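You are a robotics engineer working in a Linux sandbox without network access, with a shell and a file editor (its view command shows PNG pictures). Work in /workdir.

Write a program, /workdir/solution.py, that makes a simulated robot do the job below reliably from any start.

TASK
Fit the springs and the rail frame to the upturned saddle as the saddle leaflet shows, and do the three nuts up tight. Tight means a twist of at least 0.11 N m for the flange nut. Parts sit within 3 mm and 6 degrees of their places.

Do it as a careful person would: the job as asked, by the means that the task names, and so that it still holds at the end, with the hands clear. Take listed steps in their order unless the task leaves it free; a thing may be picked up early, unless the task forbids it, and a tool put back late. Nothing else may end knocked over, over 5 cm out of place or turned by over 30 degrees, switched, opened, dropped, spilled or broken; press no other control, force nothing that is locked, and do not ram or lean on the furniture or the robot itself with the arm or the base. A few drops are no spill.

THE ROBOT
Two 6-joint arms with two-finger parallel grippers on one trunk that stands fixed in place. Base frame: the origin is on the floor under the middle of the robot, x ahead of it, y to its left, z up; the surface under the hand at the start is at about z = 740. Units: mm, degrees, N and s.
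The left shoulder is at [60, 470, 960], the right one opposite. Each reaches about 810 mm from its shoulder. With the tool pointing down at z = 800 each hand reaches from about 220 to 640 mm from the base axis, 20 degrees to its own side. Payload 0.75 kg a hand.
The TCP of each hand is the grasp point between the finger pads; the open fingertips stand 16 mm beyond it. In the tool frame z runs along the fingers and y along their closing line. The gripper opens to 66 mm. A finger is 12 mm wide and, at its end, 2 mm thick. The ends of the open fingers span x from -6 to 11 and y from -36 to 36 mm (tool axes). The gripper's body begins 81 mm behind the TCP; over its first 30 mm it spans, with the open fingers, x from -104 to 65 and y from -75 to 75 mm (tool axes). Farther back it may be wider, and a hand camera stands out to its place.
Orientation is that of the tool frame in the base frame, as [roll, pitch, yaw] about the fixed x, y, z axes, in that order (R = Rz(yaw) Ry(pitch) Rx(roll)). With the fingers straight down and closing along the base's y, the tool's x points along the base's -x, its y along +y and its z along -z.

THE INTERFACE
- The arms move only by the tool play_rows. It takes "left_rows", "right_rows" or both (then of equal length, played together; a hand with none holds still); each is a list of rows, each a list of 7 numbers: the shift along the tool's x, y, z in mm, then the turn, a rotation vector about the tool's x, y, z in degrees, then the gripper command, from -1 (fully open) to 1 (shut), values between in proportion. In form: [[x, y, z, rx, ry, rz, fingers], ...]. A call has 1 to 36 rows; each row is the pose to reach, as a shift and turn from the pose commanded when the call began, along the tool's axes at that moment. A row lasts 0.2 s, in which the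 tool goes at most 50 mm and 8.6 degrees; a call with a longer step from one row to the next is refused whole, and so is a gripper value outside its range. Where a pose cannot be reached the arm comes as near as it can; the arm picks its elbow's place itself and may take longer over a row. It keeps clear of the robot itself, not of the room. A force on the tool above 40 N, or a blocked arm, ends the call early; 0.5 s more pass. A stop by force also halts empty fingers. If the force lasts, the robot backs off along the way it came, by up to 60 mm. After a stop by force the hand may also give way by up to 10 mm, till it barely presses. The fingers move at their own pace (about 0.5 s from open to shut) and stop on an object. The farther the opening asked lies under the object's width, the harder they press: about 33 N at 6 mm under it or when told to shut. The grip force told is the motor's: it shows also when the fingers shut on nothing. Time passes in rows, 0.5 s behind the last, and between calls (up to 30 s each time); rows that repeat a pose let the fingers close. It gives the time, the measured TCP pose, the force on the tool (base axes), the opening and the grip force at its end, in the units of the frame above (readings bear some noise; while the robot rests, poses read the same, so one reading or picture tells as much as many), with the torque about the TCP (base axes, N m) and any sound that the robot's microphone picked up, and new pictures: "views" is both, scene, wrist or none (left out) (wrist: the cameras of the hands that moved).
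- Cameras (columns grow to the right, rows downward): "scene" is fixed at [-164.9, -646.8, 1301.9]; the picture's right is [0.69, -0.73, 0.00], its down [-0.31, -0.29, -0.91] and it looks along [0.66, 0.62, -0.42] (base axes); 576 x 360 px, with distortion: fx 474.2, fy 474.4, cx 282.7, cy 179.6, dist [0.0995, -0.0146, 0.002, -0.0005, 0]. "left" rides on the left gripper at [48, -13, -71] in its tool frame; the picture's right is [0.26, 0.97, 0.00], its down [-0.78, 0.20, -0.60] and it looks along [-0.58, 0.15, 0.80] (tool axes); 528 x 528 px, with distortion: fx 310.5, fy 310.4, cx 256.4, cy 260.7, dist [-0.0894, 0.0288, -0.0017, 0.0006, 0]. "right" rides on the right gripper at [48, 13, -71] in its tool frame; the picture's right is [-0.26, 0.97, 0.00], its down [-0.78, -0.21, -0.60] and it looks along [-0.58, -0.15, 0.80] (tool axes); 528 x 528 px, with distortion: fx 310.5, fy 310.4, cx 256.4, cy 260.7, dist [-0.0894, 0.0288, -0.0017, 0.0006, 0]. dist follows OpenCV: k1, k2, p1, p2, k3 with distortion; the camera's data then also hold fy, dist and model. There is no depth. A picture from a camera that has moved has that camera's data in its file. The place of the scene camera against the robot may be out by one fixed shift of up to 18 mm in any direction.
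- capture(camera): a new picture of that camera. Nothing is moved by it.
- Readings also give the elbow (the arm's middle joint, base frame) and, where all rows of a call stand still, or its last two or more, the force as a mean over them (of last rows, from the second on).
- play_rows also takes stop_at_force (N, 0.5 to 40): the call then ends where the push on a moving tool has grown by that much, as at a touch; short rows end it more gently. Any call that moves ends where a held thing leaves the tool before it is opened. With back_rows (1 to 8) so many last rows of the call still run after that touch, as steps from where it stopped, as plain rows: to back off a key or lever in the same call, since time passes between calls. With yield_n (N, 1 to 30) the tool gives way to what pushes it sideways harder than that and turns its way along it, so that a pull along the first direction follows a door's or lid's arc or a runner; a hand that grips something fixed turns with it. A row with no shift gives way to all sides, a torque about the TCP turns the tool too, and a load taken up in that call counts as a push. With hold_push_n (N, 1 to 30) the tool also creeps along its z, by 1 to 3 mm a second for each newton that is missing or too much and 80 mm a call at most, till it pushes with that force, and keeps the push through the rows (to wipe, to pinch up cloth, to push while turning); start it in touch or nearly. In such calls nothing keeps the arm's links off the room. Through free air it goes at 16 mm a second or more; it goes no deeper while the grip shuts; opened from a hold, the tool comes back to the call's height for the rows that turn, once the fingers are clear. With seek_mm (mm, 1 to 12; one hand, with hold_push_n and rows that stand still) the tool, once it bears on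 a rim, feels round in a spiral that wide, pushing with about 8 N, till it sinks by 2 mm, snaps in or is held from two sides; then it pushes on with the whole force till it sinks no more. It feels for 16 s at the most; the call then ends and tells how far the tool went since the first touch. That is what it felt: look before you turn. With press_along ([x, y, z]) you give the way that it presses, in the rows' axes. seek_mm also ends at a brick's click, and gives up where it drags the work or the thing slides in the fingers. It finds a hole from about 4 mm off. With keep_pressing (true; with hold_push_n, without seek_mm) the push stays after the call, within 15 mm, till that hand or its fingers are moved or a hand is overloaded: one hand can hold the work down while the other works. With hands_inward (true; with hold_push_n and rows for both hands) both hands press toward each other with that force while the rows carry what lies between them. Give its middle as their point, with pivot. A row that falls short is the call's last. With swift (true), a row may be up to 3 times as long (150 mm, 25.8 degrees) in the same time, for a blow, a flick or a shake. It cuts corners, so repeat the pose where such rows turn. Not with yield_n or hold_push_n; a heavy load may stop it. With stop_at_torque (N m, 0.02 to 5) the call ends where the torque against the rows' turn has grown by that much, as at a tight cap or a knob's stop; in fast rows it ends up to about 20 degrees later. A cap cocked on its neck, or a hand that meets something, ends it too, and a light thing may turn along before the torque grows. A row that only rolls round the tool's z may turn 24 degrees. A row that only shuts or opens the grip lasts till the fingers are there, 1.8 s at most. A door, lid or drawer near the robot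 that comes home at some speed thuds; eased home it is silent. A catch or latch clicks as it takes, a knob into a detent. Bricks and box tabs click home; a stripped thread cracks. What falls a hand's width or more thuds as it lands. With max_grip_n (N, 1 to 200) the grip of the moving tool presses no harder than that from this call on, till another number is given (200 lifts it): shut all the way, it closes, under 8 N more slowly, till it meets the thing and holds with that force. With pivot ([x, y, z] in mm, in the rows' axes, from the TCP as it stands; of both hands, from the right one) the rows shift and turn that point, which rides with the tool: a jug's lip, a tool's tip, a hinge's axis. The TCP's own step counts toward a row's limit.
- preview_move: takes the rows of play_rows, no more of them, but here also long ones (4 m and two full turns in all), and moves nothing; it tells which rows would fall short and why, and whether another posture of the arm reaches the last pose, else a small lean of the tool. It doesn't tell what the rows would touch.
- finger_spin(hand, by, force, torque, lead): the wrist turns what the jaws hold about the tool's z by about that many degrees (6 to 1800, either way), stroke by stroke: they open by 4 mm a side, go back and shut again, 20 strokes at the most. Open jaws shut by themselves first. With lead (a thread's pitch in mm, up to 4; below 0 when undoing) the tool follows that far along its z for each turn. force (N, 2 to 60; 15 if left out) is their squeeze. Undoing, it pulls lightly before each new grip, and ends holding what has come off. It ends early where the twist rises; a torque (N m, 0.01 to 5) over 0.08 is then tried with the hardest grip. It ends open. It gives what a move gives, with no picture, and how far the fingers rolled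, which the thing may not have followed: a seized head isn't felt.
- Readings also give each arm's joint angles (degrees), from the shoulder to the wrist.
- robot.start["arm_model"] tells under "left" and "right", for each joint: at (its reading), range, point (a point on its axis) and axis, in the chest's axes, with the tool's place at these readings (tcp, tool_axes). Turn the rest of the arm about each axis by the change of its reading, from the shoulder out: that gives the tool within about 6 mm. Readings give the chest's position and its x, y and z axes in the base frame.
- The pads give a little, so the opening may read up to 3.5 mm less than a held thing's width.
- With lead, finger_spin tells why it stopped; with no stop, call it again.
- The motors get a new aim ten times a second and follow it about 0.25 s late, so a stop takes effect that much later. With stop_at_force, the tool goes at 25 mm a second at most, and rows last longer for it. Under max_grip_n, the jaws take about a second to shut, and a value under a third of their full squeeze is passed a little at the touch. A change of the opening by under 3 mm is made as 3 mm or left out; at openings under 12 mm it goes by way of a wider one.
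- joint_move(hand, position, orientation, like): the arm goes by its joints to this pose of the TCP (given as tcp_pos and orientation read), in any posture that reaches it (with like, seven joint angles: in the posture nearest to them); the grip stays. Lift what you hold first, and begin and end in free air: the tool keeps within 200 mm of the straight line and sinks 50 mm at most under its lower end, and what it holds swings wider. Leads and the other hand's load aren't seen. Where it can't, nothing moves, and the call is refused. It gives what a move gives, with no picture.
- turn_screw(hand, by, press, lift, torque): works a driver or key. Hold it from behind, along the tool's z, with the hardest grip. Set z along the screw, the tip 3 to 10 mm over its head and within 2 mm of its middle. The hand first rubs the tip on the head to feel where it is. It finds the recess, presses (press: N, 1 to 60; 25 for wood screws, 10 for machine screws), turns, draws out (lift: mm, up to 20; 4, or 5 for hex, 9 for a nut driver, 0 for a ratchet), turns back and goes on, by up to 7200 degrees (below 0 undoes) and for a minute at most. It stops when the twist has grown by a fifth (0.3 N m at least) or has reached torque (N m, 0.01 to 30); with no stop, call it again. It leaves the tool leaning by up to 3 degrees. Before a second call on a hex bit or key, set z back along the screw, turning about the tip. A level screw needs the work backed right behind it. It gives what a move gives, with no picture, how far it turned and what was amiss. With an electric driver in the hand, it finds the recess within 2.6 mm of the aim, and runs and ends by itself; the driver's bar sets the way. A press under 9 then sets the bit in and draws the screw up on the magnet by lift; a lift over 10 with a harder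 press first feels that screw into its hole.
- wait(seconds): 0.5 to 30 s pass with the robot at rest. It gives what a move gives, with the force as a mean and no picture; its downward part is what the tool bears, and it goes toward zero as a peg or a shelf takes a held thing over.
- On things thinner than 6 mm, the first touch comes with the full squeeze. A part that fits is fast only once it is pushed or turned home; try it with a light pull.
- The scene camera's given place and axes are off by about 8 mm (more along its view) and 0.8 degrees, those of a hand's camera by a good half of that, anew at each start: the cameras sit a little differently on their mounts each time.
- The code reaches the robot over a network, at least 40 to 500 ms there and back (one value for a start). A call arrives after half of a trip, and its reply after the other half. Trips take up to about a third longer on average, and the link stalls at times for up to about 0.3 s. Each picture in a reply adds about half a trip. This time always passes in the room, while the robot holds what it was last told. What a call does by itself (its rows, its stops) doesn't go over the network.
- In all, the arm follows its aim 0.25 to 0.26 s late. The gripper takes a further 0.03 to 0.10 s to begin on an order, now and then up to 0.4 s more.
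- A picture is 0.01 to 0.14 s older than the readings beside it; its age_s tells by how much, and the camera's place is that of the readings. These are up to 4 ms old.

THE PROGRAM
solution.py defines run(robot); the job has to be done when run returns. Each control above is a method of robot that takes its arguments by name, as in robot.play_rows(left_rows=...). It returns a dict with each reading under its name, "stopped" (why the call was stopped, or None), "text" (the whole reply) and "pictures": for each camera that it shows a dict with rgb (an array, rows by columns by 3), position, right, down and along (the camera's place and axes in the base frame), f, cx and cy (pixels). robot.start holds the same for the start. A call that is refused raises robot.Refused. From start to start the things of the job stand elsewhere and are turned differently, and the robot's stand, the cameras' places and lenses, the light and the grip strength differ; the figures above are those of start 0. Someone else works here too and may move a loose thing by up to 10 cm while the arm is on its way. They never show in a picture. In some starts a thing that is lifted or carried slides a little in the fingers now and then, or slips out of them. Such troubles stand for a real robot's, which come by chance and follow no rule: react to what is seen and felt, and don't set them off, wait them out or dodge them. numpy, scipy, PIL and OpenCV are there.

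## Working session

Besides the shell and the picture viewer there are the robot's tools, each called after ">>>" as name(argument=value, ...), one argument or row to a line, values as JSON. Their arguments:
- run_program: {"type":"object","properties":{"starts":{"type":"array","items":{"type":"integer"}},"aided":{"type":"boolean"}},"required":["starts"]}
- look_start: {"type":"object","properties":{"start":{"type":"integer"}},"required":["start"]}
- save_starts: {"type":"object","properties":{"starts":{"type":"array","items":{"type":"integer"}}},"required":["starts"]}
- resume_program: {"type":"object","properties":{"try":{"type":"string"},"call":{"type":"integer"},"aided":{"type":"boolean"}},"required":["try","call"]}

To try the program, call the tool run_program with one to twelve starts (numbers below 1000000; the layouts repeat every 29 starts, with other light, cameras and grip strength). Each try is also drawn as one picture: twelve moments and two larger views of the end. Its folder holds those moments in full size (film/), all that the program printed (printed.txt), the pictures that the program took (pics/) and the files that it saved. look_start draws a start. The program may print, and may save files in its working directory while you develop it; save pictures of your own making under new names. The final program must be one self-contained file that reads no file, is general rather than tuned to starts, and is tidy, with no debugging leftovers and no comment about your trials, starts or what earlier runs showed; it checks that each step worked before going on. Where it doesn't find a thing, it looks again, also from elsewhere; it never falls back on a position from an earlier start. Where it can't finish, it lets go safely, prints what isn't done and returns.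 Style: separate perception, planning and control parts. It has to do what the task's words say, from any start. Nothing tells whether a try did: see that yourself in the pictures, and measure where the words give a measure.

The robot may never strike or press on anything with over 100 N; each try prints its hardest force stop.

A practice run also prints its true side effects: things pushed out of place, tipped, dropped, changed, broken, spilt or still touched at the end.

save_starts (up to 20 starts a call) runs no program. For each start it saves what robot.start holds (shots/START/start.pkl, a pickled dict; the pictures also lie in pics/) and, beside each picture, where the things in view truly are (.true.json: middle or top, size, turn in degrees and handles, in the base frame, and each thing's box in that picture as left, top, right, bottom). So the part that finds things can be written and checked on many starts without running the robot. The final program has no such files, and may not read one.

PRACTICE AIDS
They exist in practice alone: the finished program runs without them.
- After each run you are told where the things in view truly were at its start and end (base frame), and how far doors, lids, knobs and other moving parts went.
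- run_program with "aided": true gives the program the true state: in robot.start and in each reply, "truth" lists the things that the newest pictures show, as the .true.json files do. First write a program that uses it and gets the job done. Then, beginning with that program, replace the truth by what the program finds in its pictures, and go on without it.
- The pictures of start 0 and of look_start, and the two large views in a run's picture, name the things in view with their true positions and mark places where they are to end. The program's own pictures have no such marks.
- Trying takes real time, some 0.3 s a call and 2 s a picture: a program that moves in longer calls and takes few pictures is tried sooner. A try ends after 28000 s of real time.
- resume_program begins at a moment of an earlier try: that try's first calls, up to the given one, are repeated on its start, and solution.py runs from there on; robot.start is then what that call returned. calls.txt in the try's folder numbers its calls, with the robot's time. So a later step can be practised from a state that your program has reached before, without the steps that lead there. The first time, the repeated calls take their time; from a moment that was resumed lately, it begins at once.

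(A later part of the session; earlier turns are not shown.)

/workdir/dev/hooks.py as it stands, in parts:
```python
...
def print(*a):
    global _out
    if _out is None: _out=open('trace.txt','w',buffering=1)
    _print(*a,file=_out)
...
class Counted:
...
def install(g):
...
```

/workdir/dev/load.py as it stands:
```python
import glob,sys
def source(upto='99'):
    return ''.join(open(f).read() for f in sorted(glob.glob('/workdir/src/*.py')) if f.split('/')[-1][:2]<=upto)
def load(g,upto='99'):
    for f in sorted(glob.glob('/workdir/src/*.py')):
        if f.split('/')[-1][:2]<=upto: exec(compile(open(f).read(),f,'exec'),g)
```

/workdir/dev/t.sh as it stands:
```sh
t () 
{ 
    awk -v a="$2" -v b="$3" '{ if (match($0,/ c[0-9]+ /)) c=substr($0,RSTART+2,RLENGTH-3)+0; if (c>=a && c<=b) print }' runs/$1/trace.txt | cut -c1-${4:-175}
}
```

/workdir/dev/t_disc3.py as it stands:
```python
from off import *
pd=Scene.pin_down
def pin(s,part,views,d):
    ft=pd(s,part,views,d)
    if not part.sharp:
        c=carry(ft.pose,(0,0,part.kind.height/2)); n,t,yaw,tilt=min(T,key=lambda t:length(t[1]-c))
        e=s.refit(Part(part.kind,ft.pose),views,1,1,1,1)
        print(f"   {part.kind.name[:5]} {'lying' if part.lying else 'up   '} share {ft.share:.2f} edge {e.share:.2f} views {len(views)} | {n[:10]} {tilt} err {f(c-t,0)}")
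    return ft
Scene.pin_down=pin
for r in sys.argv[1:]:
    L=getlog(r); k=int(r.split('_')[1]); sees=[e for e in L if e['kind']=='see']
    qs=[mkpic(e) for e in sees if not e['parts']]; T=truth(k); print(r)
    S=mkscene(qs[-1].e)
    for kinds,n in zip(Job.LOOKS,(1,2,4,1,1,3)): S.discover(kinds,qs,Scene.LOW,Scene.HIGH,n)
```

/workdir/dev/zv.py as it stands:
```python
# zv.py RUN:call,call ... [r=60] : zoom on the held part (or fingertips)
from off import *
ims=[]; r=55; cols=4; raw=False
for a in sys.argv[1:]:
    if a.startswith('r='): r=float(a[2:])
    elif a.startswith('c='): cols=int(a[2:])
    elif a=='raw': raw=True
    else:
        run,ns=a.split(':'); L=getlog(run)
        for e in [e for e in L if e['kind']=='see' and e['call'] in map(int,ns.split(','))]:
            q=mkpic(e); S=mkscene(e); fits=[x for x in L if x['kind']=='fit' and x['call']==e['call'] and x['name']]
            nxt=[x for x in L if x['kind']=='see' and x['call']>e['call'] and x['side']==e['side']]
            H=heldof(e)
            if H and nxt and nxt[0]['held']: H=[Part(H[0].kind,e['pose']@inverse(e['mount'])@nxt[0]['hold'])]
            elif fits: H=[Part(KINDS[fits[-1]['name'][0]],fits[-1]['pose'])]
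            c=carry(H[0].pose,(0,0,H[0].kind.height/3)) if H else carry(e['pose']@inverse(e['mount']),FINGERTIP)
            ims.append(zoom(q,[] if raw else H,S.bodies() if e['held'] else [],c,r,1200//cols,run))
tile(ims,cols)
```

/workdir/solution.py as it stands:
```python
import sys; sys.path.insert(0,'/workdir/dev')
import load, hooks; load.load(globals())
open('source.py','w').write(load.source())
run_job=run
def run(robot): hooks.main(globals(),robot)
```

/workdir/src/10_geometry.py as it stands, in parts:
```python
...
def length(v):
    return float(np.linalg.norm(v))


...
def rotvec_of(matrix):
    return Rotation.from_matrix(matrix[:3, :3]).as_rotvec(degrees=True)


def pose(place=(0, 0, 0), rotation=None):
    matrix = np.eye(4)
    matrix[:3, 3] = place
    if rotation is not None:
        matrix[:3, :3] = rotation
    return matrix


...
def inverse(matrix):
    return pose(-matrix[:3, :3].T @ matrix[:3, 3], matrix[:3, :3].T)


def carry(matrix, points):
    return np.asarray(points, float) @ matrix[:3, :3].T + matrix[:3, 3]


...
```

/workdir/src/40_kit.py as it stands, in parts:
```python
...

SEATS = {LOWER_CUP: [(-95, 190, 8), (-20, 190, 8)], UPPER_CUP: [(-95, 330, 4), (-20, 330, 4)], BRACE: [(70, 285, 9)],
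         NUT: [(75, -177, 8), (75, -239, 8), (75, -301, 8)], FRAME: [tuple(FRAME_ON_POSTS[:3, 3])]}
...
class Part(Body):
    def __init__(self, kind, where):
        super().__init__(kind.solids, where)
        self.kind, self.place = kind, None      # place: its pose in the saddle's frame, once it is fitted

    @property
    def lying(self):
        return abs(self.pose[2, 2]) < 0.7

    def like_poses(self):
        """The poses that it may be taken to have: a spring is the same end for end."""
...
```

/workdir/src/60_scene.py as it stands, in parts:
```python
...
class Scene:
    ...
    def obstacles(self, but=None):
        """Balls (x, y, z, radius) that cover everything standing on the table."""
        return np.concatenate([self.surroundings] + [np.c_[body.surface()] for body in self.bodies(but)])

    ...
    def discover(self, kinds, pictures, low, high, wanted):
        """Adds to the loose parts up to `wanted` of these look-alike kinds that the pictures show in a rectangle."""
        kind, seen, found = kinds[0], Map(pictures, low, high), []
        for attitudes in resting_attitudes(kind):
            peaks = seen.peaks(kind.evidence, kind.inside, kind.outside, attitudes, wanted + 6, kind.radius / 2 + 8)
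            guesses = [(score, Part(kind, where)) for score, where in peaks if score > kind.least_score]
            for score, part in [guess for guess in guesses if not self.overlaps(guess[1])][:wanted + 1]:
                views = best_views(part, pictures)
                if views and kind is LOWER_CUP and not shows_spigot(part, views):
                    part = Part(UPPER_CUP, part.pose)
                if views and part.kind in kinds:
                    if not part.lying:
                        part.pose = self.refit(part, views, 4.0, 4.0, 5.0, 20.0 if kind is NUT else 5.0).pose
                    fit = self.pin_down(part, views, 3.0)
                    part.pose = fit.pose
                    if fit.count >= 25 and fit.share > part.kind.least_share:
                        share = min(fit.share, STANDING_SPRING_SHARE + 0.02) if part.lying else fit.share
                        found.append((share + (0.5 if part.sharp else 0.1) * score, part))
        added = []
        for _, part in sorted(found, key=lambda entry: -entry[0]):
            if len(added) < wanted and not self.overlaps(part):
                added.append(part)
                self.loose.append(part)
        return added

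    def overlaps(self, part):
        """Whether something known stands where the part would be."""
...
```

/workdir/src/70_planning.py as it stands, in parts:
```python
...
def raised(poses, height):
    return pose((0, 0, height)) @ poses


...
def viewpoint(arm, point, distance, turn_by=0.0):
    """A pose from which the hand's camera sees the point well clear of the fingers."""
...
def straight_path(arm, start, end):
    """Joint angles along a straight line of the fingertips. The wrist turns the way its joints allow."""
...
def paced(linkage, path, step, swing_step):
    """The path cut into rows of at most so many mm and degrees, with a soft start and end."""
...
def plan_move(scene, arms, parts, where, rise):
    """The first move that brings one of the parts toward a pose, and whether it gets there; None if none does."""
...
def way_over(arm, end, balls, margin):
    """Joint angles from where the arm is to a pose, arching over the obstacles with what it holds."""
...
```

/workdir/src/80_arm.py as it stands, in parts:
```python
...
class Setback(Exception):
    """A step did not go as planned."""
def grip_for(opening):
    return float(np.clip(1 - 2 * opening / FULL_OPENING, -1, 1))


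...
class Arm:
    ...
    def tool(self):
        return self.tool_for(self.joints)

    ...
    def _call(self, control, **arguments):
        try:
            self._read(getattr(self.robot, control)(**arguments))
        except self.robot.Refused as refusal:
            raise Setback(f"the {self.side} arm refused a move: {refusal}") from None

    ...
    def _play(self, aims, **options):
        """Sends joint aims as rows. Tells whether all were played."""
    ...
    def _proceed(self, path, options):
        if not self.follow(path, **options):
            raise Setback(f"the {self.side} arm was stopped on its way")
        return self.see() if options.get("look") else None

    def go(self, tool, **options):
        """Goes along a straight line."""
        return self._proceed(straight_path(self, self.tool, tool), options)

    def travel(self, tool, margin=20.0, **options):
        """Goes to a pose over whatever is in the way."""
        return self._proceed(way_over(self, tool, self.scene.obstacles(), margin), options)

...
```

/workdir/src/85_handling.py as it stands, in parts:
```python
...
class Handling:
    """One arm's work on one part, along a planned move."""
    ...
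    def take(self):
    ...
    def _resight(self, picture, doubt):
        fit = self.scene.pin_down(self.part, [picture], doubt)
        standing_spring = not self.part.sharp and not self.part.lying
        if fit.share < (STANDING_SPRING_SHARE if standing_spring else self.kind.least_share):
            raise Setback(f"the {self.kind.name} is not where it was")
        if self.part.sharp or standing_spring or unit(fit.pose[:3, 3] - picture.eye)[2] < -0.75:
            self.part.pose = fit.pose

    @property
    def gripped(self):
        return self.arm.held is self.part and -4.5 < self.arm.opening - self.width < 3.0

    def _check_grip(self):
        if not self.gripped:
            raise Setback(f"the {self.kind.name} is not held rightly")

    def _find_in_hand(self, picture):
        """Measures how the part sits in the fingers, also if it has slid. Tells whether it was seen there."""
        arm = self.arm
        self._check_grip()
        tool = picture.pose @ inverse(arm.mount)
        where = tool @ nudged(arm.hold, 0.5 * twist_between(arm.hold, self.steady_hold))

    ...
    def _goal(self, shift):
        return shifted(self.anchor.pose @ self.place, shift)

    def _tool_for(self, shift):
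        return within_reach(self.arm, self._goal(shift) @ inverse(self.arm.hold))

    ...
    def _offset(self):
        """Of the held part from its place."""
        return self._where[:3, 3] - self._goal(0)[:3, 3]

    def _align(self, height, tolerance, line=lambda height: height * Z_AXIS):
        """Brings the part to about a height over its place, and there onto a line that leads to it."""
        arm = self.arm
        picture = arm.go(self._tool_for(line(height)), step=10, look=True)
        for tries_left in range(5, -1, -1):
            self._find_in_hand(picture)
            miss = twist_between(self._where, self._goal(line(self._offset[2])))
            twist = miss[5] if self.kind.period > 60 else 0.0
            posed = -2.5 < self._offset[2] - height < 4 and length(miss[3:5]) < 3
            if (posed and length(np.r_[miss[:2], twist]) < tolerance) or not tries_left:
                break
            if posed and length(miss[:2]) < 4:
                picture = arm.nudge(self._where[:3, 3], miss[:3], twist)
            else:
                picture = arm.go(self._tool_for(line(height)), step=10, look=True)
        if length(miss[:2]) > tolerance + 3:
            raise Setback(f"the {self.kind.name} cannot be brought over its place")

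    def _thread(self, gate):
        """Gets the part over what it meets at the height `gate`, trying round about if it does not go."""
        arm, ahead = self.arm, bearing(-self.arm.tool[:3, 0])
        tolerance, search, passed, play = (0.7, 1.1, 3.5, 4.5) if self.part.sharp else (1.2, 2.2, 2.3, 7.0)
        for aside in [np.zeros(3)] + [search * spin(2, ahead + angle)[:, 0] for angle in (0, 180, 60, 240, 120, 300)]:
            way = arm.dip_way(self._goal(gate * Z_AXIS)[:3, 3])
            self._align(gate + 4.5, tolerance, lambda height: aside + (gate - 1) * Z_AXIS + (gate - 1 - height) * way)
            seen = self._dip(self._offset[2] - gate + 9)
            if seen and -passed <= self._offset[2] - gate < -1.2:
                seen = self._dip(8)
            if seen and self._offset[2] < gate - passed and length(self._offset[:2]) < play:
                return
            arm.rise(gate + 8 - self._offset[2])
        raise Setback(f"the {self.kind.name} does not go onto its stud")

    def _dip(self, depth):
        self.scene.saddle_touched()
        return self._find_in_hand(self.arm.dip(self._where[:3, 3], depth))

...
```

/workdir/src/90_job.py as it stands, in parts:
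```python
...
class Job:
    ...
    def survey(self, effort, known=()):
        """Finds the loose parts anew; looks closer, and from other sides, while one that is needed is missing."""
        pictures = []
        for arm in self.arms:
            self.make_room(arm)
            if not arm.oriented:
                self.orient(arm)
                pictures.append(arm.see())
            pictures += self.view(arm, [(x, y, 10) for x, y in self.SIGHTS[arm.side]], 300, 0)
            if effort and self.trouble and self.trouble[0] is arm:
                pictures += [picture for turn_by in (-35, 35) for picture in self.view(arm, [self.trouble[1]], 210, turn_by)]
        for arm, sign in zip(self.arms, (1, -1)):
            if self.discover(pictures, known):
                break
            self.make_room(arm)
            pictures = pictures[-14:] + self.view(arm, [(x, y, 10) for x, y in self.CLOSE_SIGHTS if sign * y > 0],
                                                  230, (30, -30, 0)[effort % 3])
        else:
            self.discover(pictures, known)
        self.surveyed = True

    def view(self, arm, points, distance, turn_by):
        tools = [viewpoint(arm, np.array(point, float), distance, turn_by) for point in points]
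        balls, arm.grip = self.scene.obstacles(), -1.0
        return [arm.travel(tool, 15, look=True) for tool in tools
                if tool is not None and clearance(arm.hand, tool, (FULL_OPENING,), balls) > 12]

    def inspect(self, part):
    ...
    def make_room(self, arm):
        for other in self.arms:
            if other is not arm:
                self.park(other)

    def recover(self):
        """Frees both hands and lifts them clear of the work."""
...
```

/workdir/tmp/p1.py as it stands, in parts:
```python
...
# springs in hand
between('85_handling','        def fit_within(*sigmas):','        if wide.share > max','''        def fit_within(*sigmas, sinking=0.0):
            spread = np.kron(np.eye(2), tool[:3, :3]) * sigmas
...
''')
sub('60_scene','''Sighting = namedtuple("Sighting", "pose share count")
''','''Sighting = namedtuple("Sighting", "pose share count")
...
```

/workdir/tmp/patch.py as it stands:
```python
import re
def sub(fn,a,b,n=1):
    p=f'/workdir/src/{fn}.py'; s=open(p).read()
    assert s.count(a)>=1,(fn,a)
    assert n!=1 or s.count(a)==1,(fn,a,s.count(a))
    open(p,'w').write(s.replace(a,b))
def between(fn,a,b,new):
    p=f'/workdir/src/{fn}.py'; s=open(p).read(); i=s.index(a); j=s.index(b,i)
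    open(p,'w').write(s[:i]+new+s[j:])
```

```bash
cd /workdir && source dev/t.sh; t 023_start64 92 104 150 | grep -v "see#" | tail -22; echo; t 023_start85 55 62 150 | grep -v "see#" | tail -22;  echo; t 023_start86 138 146 150 | grep -v "see#" | tail -22
```

```text
    fit(<genexpr>) #97 share 0.47 n 100 d [0.4 0.0 0.0 0.1 -0.1 -0.0] at [-83.8 80.0 25.5] tilt [0.3 1.0]
    fit(<genexpr>) #97 share 0.47 n 99 d [0.3 -0.0 0.1 0.1 -0.1 -0.0] at [-83.8 80.0 25.6] tilt [0.3 1.0]
    IN HAND True hold [0.2 -0.0 1.2 -0.3 -0.1 -0.0] miss [-0.5 0.3 0.8 1.0 -0.3 0.0]
  _lower [4.0]
  _let_go []
  r c98 t330 rt495 tip [-83.7 80.7 60.9] err [-0.1 -0.2 0.1 -0.1 0.1 -0.0] q [52 -31 49 1 66 8] F [-5 -7 -2] tw -0.02 op 39.1
  set_opening 51.0 c99 t331 rt497 -> 51.2 gf 0.1
  r c100 t333 rt500 tip [-83.6 81.7 93.9] err [-0.5 0.1 -2.0 0.0 0.1 -0.3] q [53 -33 47 1 70 8] F [-0 0 -2] tw 0.04 op 51.2
    fit(find_on_saddle) #100 share 0.52 n 151 d [-1.3 4.5 0.1 6.6 0.6 0.0] at [-85.3 84.6 26.4] tilt [0.9 -5.5]
  ON SADDLE large spring [-1.3 4.5 0.1 6.6 0.6 0.0]
SAY c100 t333 rt500 Setback: the large spring on the near stud is not seen in its place.
JOB recover c100 t333 rt500
  r c101 t336 rt502 tip [-84.3 81.0 132.3] err [-0.8 -0.6 -2.7 -0.2 0.2 0.0] q [53 -35 43 1 77 8] F [-3 -4 -3] tw 0.04 op 51.2
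STEP fit large spring on the near stud c101 t336 rt502
JOB inspect c101 t336 rt502
  r c102 t338 rt504 tip [-97.1 66.1 147.3] err [-1.5 1.4 -1.9 -0.1 0.0 -0.1] q [52 -37 44 4 81 -2] F [8 10 1] tw 0.01 op 66.0
    fit(find_on_saddle) #102 share 0.61 n 154 d [-1.9 2.4 -0.5 3.1 1.3 -0.0] at [-85.9 82.5 25.8] tilt [1.3 -3.1]
  ON SADDLE large spring [-1.9 2.4 -0.5 3.1 1.3 -0.0]
STEP fit upper spring cup on the far stud c102 t338 rt504
JOB survey c102 t338 rt504
  r c103 t343 rt507 tip [-191.8 -285.4 239.9] err [0.1 0.5 -1.5 0.0 0.2 0.1] q [20 -97 108 4 82 18] F [2 1 -0] tw 0.02 op 66.0
  l c104 t347 rt511 tip [-147.9 170.5 210.7] err [0.1 0.3 0.8 -0.1 -0.2 0.2] q [-56 -50 54 2 90 -1] F [3 -4 1] tw 0.01 op 65.6

  _dip [12.3]
  r c56 t155 rt267 tip [32.5 78.0 61.5] err [1.2 0.7 3.3 0.3 -0.4 0.1] q [46 -31 50 -2 64 0] F [6 6 -1] tw -0.00 op 37.7
    fit(<genexpr>) #56 share 0.45 n 88 d [-0.0 0.1 -0.1 -0.0 -0.2 -0.0] at [32.9 78.6 26.7] tilt [0.5 0.9]
    fit(<genexpr>) #56 share 0.45 n 89 d [0.0 0.2 -0.4 -0.0 -0.2 -0.0] at [32.9 78.7 26.4] tilt [0.5 0.9]
    IN HAND True hold [-1.5 0.1 1.1 0.5 -0.3 0.2] miss [0.9 1.1 -0.4 0.9 -0.5 0.0]
  _lower [4.0]
  _let_go []
  r c57 t157 rt271 tip [33.1 78.3 61.7] err [0.5 0.4 0.1 0.1 -0.2 -0.0] q [46 -31 50 -2 64 0] F [9 9 -2] tw -0.01 op 37.7
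  set_opening 51.0 c58 t158 rt273 -> 50.8 gf 0.1
  r c59 t160 rt275 tip [33.1 78.6 98.4] err [0.0 0.3 1.7 0.1 -0.0 0.1] q [46 -34 47 -2 68 0] F [-0 -0 -1] tw -0.01 op 50.8
    fit(find_on_saddle) #59 share 0.59 n 151 d [2.8 2.2 -1.1 2.4 -3.4 -0.0] at [36.4 82.1 25.2] tilt [-2.9 -1.6]
  ON SADDLE large spring [2.8 2.2 -1.1 2.4 -3.4 -0.0]
SAY c59 t160 rt276 Setback: the large spring on the far stud is not seen in its place.
JOB recover c59 t160 rt276
  r c60 t163 rt277 tip [32.7 78.4 136.6] err [-0.4 -0.6 1.6 0.1 -0.2 -0.0] q [46 -36 44 -2 74 0] F [10 10 1] tw -0.03 op 50.8
STEP fit large spring on the far stud c60 t163 rt277
JOB inspect c60 t163 rt277
  r c61 t164 rt279 tip [18.4 63.3 153.3] err [0.2 -1.0 1.3 0.1 0.1 -0.1] q [46 -38 44 -2 80 1] F [3 2 0] tw 0.02 op 65.8
    fit(find_on_saddle) #61 share 0.57 n 157 d [2.2 2.7 -1.1 2.7 -2.0 -0.0] at [35.9 82.5 25.2] tilt [-2.0 -2.7]
  ON SADDLE large spring [2.2 2.7 -1.1 2.7 -2.0 -0.0]
JOB survey c61 t164 rt280
  r c62 t169 rt282 tip [-133.6 -239.6 240.0] err [-0.1 0.4 -0.5 0.1 0.1 0.2] q [21 -96 108 -2 79 21] F [1 1 -0] tw -0.02 op 65.8

    IN HAND True hold [2.0 0.0 0.1 0.1 6.3 0.3] miss [-0.1 -1.6 -10.5 4.8 -0.2 -0.6]
  r c140 t417 rt671 tip [-25.0 -0.5 113.7] err [-0.2 3.1 14.6 0.6 -1.2 0.9] q [41 -39 53 6 71 -37] F [-4 -3 8] tw 0.13 op 28.1
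    fit(_find_in_hand) #140 share 0.54 n 164 d [-0.5 -3.2 -0.2 -7.4 0.6 -0.8] at [-25.2 4.4 99.6] tilt [-1.1 3.8]
    fit(_find_in_hand) #140 share 0.61 n 159 d [-0.3 -2.9 -1.0 -9.4 1.4 -1.2] at [-25.0 4.6 98.8] tilt [-0.3 5.7]
    IN HAND True hold [4.0 -0.0 -0.1 0.8 10.7 0.5] miss [-0.2 -1.7 -10.4 3.8 1.1 -0.7]
  _let_go []
  r c141 t418 rt684 tip [-25.5 -0.7 114.0] err [-0.5 -0.2 0.4 -0.2 0.0 0.1] q [41 -39 53 6 71 -37] F [-8 -6 -4] tw 0.01 op 28.1
  set_opening 40.8 c142 t420 rt688 -> 41.3 gf 0.1
  r c143 t422 rt691 tip [-24.8 -0.5 146.6] err [0.2 -0.0 -2.5 -0.1 0.1 -0.2] q [41 -40 49 6 76 -36] F [11 8 1] tw -0.03 op 41.3
    fit(find_on_saddle) #143 share 0.45 n 227 d [0.3 1.0 8.2 -0.2 -1.3 -0.2] at [-24.9 3.9 97.4] tilt [-2.5 4.0]
  ON SADDLE rail frame [0.3 1.0 8.2 -0.2 -1.3 -0.2]
SAY c143 t422 rt691 Setback: the rail frame is not seen in its place.
JOB recover c143 t422 rt691
STEP fit rail frame c143 t422 rt691
JOB inspect c143 t422 rt691
  r c144 t425 rt694 tip [-38.1 -10.9 185.3] err [0.0 -1.5 2.6 -0.0 -0.0 -0.0] q [43 -39 40 2 90 3] F [-4 -4 -2] tw 0.00 op 65.9
    fit(find_on_saddle) #144 share 0.64 n 399 d [0.1 1.3 9.5 -6.2 0.2 0.1] at [-25.1 4.2 98.7] tilt [0.2 6.2]
  ON SADDLE rail frame [0.1 1.3 9.5 -6.2 0.2 0.1]
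  r c145 t429 rt698 tip [-25.1 -21.8 200.5] err [0.7 0.4 -1.0 -0.1 0.0 -0.2] q [41 -39 36 2 94 -43] F [11 10 4] tw 0.03 op 65.9
    fit(find_on_saddle) #145 share 0.65 n 345 d [0.1 1.6 9.4 -6.1 0.1 0.1] at [-25.1 4.5 98.6] tilt [0.0 6.0]
  ON SADDLE rail frame [0.1 1.6 9.4 -6.1 0.1 0.1]
  r c146 t434 rt702 tip [-185.4 -285.9 240.9] err [0.3 0.5 -0.6 -0.0 0.3 -0.2] q [20 -96 108 2 80 24] F [1 -0 -2] tw -0.02 op 65.9
```

```bash
cd /workdir && source dev/t.sh; t 023_start86 132 139 150 | grep -v "see#\|fit(" | tail -32; t 023_start86 147 185 150 | grep -v "see#\|fit(\|FOUND" | grep -v "^  [lr] c" | head -50; python3 dev/zv.py 023_86:137,138,139,144,145 raw r=130 c=3
```

```text
  r c132 t395 rt613 tip [-62.2 -262.3 50.9] err [0.9 0.6 1.9 0.1 -0.1 0.2] q [16 -52 92 5 61 24] F [-1 -0 -1] tw -0.01 op 41.0
  r c133 t398 rt614 tip [-63.6 -262.8 31.3] err [-0.5 0.0 0.3 0.1 -0.2 -0.4] q [16 -50 93 5 58 25] F [-2 -1 -1] tw 0.02 op 41.0
  set_opening 0 c134 t399 rt618 -> 28.4 gf 22.8
  r c135 t401 rt622 tip [-65.0 -262.8 59.6] err [-1.5 -0.1 -1.7 -0.2 0.2 -0.0] q [16 -54 92 5 62 25] F [-0 -1 -3] tw -0.03 op 28.4
    IN HAND hold [-0.3 -0.1 0.0 0.0 -0.2 -0.3]
  r c136 t406 rt628 tip [-25.9 -6.2 143.2] err [-0.9 -1.8 -1.8 -0.2 0.3 -0.1] q [43 -35 40 2 86 -33] F [5 5 0] tw 0.01 op 28.4
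  _thread [23.0]
  _align [27.5, 0.7]
  r c137 t408 rt630 tip [-24.4 -4.3 130.0] err [-0.1 -0.5 -1.2 -0.2 -0.1 -0.1] q [43 -34 41 2 84 -33] F [9 9 1] tw 0.01 op 28.4
    IN HAND True hold [-0.5 -0.1 -0.0 0.3 0.0 -0.1] miss [-0.8 -0.6 -26.9 0.5 0.4 0.3]
  _dip [12.9]
  r c138 t411 rt639 tip [-26.0 -4.2 121.3] err [0.0 1.2 3.5 0.3 -0.3 0.2] q [43 -33 41 2 84 -33] F [-9 -8 -5] tw -0.01 op 28.4
    IN HAND True hold [-0.2 -0.1 0.1 0.4 0.9 0.0] miss [0.5 -0.1 -16.8 2.0 -0.3 0.0]
  _lower [4.0]
  r c139 t414 rt653 tip [-24.8 -0.8 114.1] err [0.1 3.8 10.5 0.6 -1.0 0.9] q [43 -35 45 3 79 -34] F [7 6 8] tw 0.13 op 28.4
    IN HAND True hold [2.0 0.0 0.1 0.1 6.3 0.3] miss [-0.1 -1.6 -10.5 4.8 -0.2 -0.6]
  ON SADDLE rail frame [0.1 0.7 9.8 -5.8 0.1 0.2]
  ON SADDLE rail frame None
JOB survey c148 t442 rt709
PLAN rail frame right cost 0.2+0.1 pitch 6->5 yaw 21->20 from [-25.1 3.6 99.0] to [-24.9 3.0 89.2]
  set_opening 0 c163 t494 rt761 -> 27.5 gf 22.6
    IN HAND hold [-0.7 0.1 -0.2 -0.1 -0.1 -0.3]
  _thread [23.0]
  _align [27.5, 0.7]
    IN HAND True hold [-0.8 0.1 -0.3 -0.1 -0.3 -0.3] miss [-0.7 0.1 -27.7 0.1 0.1 -0.2]
    IN HAND True hold [-0.8 0.2 -0.3 -0.1 -0.6 -0.3] miss [-0.2 -0.4 -27.7 -0.3 0.3 0.1]
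  _dip [13.7]
    IN HAND True hold [-1.2 0.3 -0.2 -0.5 -2.3 -0.9] miss [0.2 1.0 -14.6 -0.4 0.9 -0.2]
  _lower [4.0]
    IN HAND True hold [-1.2 0.1 0.3 -0.3 -1.9 -1.0] miss [-0.5 -0.1 -1.1 0.3 -0.3 -0.1]
  _let_go []
  set_opening 40.8 c171 t511 rt814 -> 40.5 gf 0.1
  ON SADDLE rail frame [0.1 -0.3 1.1 0.3 0.2 -0.1]
STEP fit cross brace c172 t513 rt816
PLAN cross brace left cost 1.2+1.4 pitch 25->25 yaw -90->0 from [70.8 285.7 9.0] to [-24.8 79.0 92.2]
  set_opening 0 c179 t532 rt831 -> 15.1 gf 22.8
    IN HAND hold [-0.6 -0.1 0.0 0.1 -0.4 0.0]
  _thread [20.0]
  _align [24.5, 0.7]
    IN HAND True hold [-0.2 -0.0 -0.9 0.1 0.0 -0.2] miss [1.2 0.5 -21.9 -0.4 -0.6 -0.1]
    IN HAND True hold [-0.2 -0.0 -0.9 0.1 0.1 -0.2] miss [-0.4 -0.4 -20.4 -0.1 -0.3 0.0]
    IN HAND True hold [-0.2 -0.1 -0.9 0.1 0.1 -0.2] miss [-0.6 -0.7 -21.2 -0.0 -0.1 -0.2]
    IN HAND True hold [-0.2 -0.1 -0.9 0.2 -0.0 -0.2] miss [0.6 -0.1 -23.5 -0.1 -0.1 0.2]
```

View /workdir/tmp/a.png

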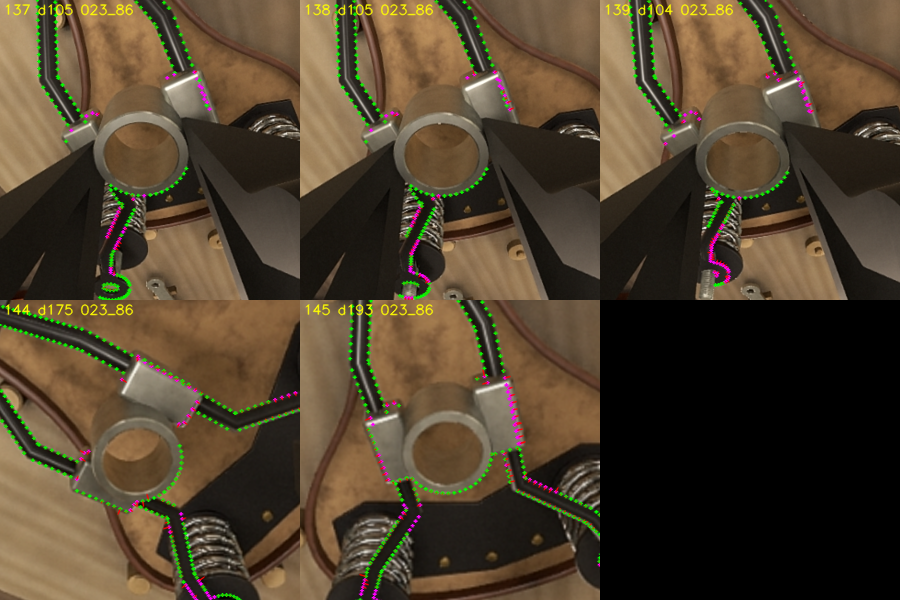

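```bash
cd /workdir && cat > tmp/p2.py <<'EOF'
import sys; sys.path.insert(0,'/workdir/tmp')
from patch import *
# eyes
sub('40_kit','''SEATS = {LOWER_CUP''','''EYES = {BRACE: [(-60, 0, 0), (60, 0, 0)],        # with how much later than the others each meets its stud
        FRAME: np.c_[FRAME_EYES[:, :2], FRAME_EYES[:, 2] + STUD_TIPS[0, 2] - STUD_TIPS[:, 2]]}
SEATS = {LOWER_CUP''')
sub('85_handling','''    def _align(self''','''    @property
    def _height(self):
        """Over its place, of whichever eye of the held part is the last to get onto its stud."""
        eyes = np.array(EYES.get(self.kind, [(0, 0, 0)]), float)
        return float(np.max((carry(self._where, eyes) - carry(self._goal(0), eyes))[:, 2] + eyes[:, 2]))

    def _align(self''')
sub('85_handling','''            seen = self._dip(self._offset[2] - gate + 9)
            if seen and -passed <= self._offset[2] - gate < -1.2:
                seen = self._dip(8)
            if seen and self._offset[2] < gate - passed and length(self._offset[:2]) < play:
''','''            seen = self._dip(self._height - gate + 9)
            if seen and -passed <= self._height - gate < -1.2:
                seen = self._dip(8)
            if seen and self._height < gate - passed and length(self._offset[:2]) < play:
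''')
# roll guard
sub('80_arm','''        return self._proceed(straight_path(self, self.tool, tool), options)
''','''        path = straight_path(self, self.tool, tool)
        if np.abs(path[-1] - path[0]).max() > 100:
            raise Setback(f"the {self.side} arm would have to swing round close to the work")
        return self._proceed(path, options)
''')
# discovery
sub('60_scene','[:wanted + 1]:','[:wanted + (1 if guess_is_sharp else 3)]:')
sub('60_scene','''            for score, part in [guess for guess in guesses if not self.overlaps(guess[1])][:wanted + (1 if guess_is_sharp else 3)]:
''','''            guesses = [guess for guess in guesses if not self.overlaps(guess[1])]
            for score, part in guesses[:wanted + (3 if kind.evidence == "coil" else 1)]:
''')
sub('60_scene','''                        share = min(fit.share, STANDING_SPRING_SHARE + 0.02) if part.lying else fit.share
''','''                        share = min(fit.share, STANDING_SPRING_SHARE + 0.02) if part.lying else fit.share
                        part.doubtful = share < part.kind.least_share + (0.05 if part.sharp else 0.25)
''')
sub('40_kit','''        self.kind, self.place = kind, None      # place: its pose in the saddle's frame, once it is fitted
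''','''        self.kind, self.place = kind, None      # place: its pose in the saddle's frame, once it is fitted
        self.doubtful = False                   # whether it was only just made out

    @property
    def middle(self):
        return carry(self.pose, self.kind.height / 2 * Z_AXIS)
''')
sub('90_job','''            self.discover(pictures, known)
        self.surveyed = True
''','''            self.discover(pictures, known)
        doubtful = [part for part in self.scene.loose if part.doubtful]
        if doubtful:
            self.discover(pictures + [picture for part in doubtful for picture in self.close_view(part.middle)], known)
        self.surveyed = True

    def close_view(self, point):
        """A picture of a point from straight above, in a list; empty if no arm can take it."""
        for arm in sorted(self.arms, key=lambda arm: length(arm.shoulder - point)):
            self.make_room(arm)
            pictures = self.view(arm, [point], 200, 0)
            if pictures:
                break
        return pictures
''')
EOF
python3 tmp/p2.py && python3 dev/t_disc3.py 023_83 | tail -12; python3 - <<'EOF'
import json,glob
d=json.load(open(glob.glob('/workdir/shots/25/pics/*left.true.json')[0])); print([t for t in d['things'] if 'spring' in t['name'] or 'nut' in t['name']][:5])
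EOF
```

```text
   large up    share 0.69 edge 0.70 views 3 | large coil 0 err [0 2 0]
   large lying share 0.59 edge 0.30 views 3 | large coil 0 err [9 4 -10]
   large lying share 0.59 edge 0.30 views 3 | large coil 0 err [8 3 -10]
   large lying share 0.50 edge 0.14 views 3 | large coil 0 err [5 -2 -10]
   large lying share 0.59 edge 0.29 views 3 | large coil 0 err [7 3 -10]
   large lying share 0.51 edge 0.14 views 3 | large coil 0 err [4 -1 -10]
   nose  up    share 0.38 edge 0.38 views 1 | small nose 90 err [-5 8 9]
   nose  up    share 0.33 edge 0.32 views 1 | small nose 90 err [6 -3 9]
   nose  lying share 0.60 edge 0.53 views 1 | small nose 90 err [-0 1 1]
   nose  lying share 0.60 edge 0.53 views 1 | small nose 90 err [-0 1 1]
   nose  lying share 0.60 edge 0.53 views 1 | small nose 90 err [-0 1 1]
   nose  lying share 0.05 edge 0.01 views 1 | rail frame 10 err [-162 123 -203]
[{'name': 'spring cup', 'centre': [385.0, 50.0, 761.0], 'size': [42.0, 42.0, 9.0], 'yaw': -90.0, 'tilt': 0, 'foot_top_z': [757.0, 766.0], 'box': [157, 121, 198, 163]}, {'name': 'spring cup', 'centre': [385.0, 190.0, 757.0], 'size': [42.0, 42.0, 9.0], 'yaw': -90.0, 'tilt': 180, 'foot_top_z': [753.0, 762.0], 'box': [289, 146, 330, 186]}, {'name': 'large coil spring', 'centre': [615.0, 194.0, 779.0], 'size': [40.0, 38.0, 60.0], 'yaw': 104.0, 'tilt': 0, 'foot_top_z': [749.0, 809.0], 'box': [256, 299, 285, 347]}, {'name': 'spring cup', 'centre': [460.0, 50.0, 761.0], 'size': [42.0, 42.0, 9.0], 'yaw': -90.0, 'tilt': 0, 'foot_top_z': [757.0, 766.0], 'box': [158, 190, 194, 223]}, {'name': 'spring cup', 'centre': [460.0, 190.0, 757.0], 'size': [42.0, 42.0, 9.0], 'yaw': -90.0, 'tilt': 180, 'foot_top_z': [753.0, 762.0], 'box': [274, 210, 309, 241]}]
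```

```bash
cd /workdir && python3 dev/t_disc3.py 023_83 | head -7; cat > dev/droptest.py <<'EOF'
# practice only: lets parts go in mid-carry to learn how they land
import sys; sys.path.insert(0,'/workdir/dev')
import load, hooks; load.load(globals())
def run(robot):
    g=globals(); hooks.install(g); R=hooks.Counted(robot); out=open('drops.txt','w',buffering=1)
    rng=np.random.default_rng(int(abs(robot.start['left_tcp_pos'][0]*1000+robot.start['right_force'][0]*1e5)))
    job=Job(R); job.survey(0)
    steps=list(job.steps); rng.shuffle(steps)
    for step in steps:
        try:
            parts=[p for p in job.scene.loose if p.kind is step.kind]
            if not parts: continue
            plan=plan_move(job.scene,job.arms,parts,raised(job.scene.saddle.pose@step.place,step.drop),step.gates[0]+12)
            if plan is None: continue
            move,_=plan; job.make_room(move.arm); H=job.handling=Handling(move); H.take(); arm=move.arm
            H.anchor,H.place=job.scene.saddle,inverse(job.scene.saddle.pose)@move.goal
            path=way_over(arm,H._tool_for((step.gates[0]-step.drop+18)*Z_AXIS),job.scene.obstacles(),12)
            rows=paced(arm.linkage,path,30,6.2); k=int(rng.uniform(0,0.85)*len(rows))
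            aims=[j+arm.lag.sag(j) for j in rows[:k+3]]
            if len(aims)>36: arm._play(aims[:-30]); aims=aims[-30:]; 
            origin=inverse(arm.linkage.tool(arm.aim)); st=[origin@arm.linkage.tool(a) for a in aims]
            rws=[[*map(float,s[:3,3]),*map(float,rotvec_of(s)),1.0 if i<len(st)-3 else grip_for(H.width+6)] for i,s in enumerate(st)]
            arm._call('play_rows',**{arm.side+'_rows':rws}); arm.aim=aims[-1]; arm.grip=grip_for(H.width+6)
            at=(arm.tool@arm.hold)[:3,3]; arm.held=None
            R.wait(seconds=2.0); arm.grip=-1.0
            arm.travel(viewpoint(arm,at*(1,1,0),300,0) if viewpoint(arm,at*(1,1,0),300,0) is not None else raised(arm.tool,40),15,look=True)
            c=hooks.CALLS[0]; base=[t for t in hooks.LAST['truth']]
            B=carry(inverse(arm.errors.base),(0,0,0))
            key={'lower spring cup':'spring cup','upper spring cup':'spring cup','large spring':'large coil','nose spring':'nose spring'}.get(step.kind.name,step.kind.name)
            ts=sorted([t for t in base if key in t['name']],key=lambda t:length((np.array(t['centre'])-B-at)[:2]))
            out.write(f"{step.kind.name} c{c} from {hooks.f(at,0)} -> "+(f"{hooks.f(np.array(ts[0]['centre'])-np.r_[B[:2],749],0)} tilt {ts[0].get('tilt')}" if ts else 'unseen')+'\n')
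            if ts:
                p=np.array(ts[0]['centre'])-np.r_[B[:2],749]
                job.scene.surroundings=np.r_[job.scene.surroundings,[(*p,10)]]
                job.close_view(p)
        except Setback as s:
            out.write(f'{step.kind.name} setback {s}\n')
            try: job.recover()
            except Setback: break
EOF
cp dev/droptest.py solution.py; python3 -c "exec(open('solution.py').read())"
```

```text
023_83
   large up    share 0.69 edge 0.70 views 3 | large coil 0 err [0 2 0]
   large up    share 0.18 edge 0.18 views 1 | small nose 90 err [-5 -8 19]
   large up    share 0.25 edge 0.26 views 1 | small nose 90 err [11 6 23]
   large up    share 0.55 edge 0.65 views 3 | large coil 0 err [1 -0 0]
   large up    share 0.69 edge 0.70 views 3 | large coil 0 err [0 2 0]
   large lying share 0.59 edge 0.30 views 3 | large coil 0 err [9 4 -10]
```

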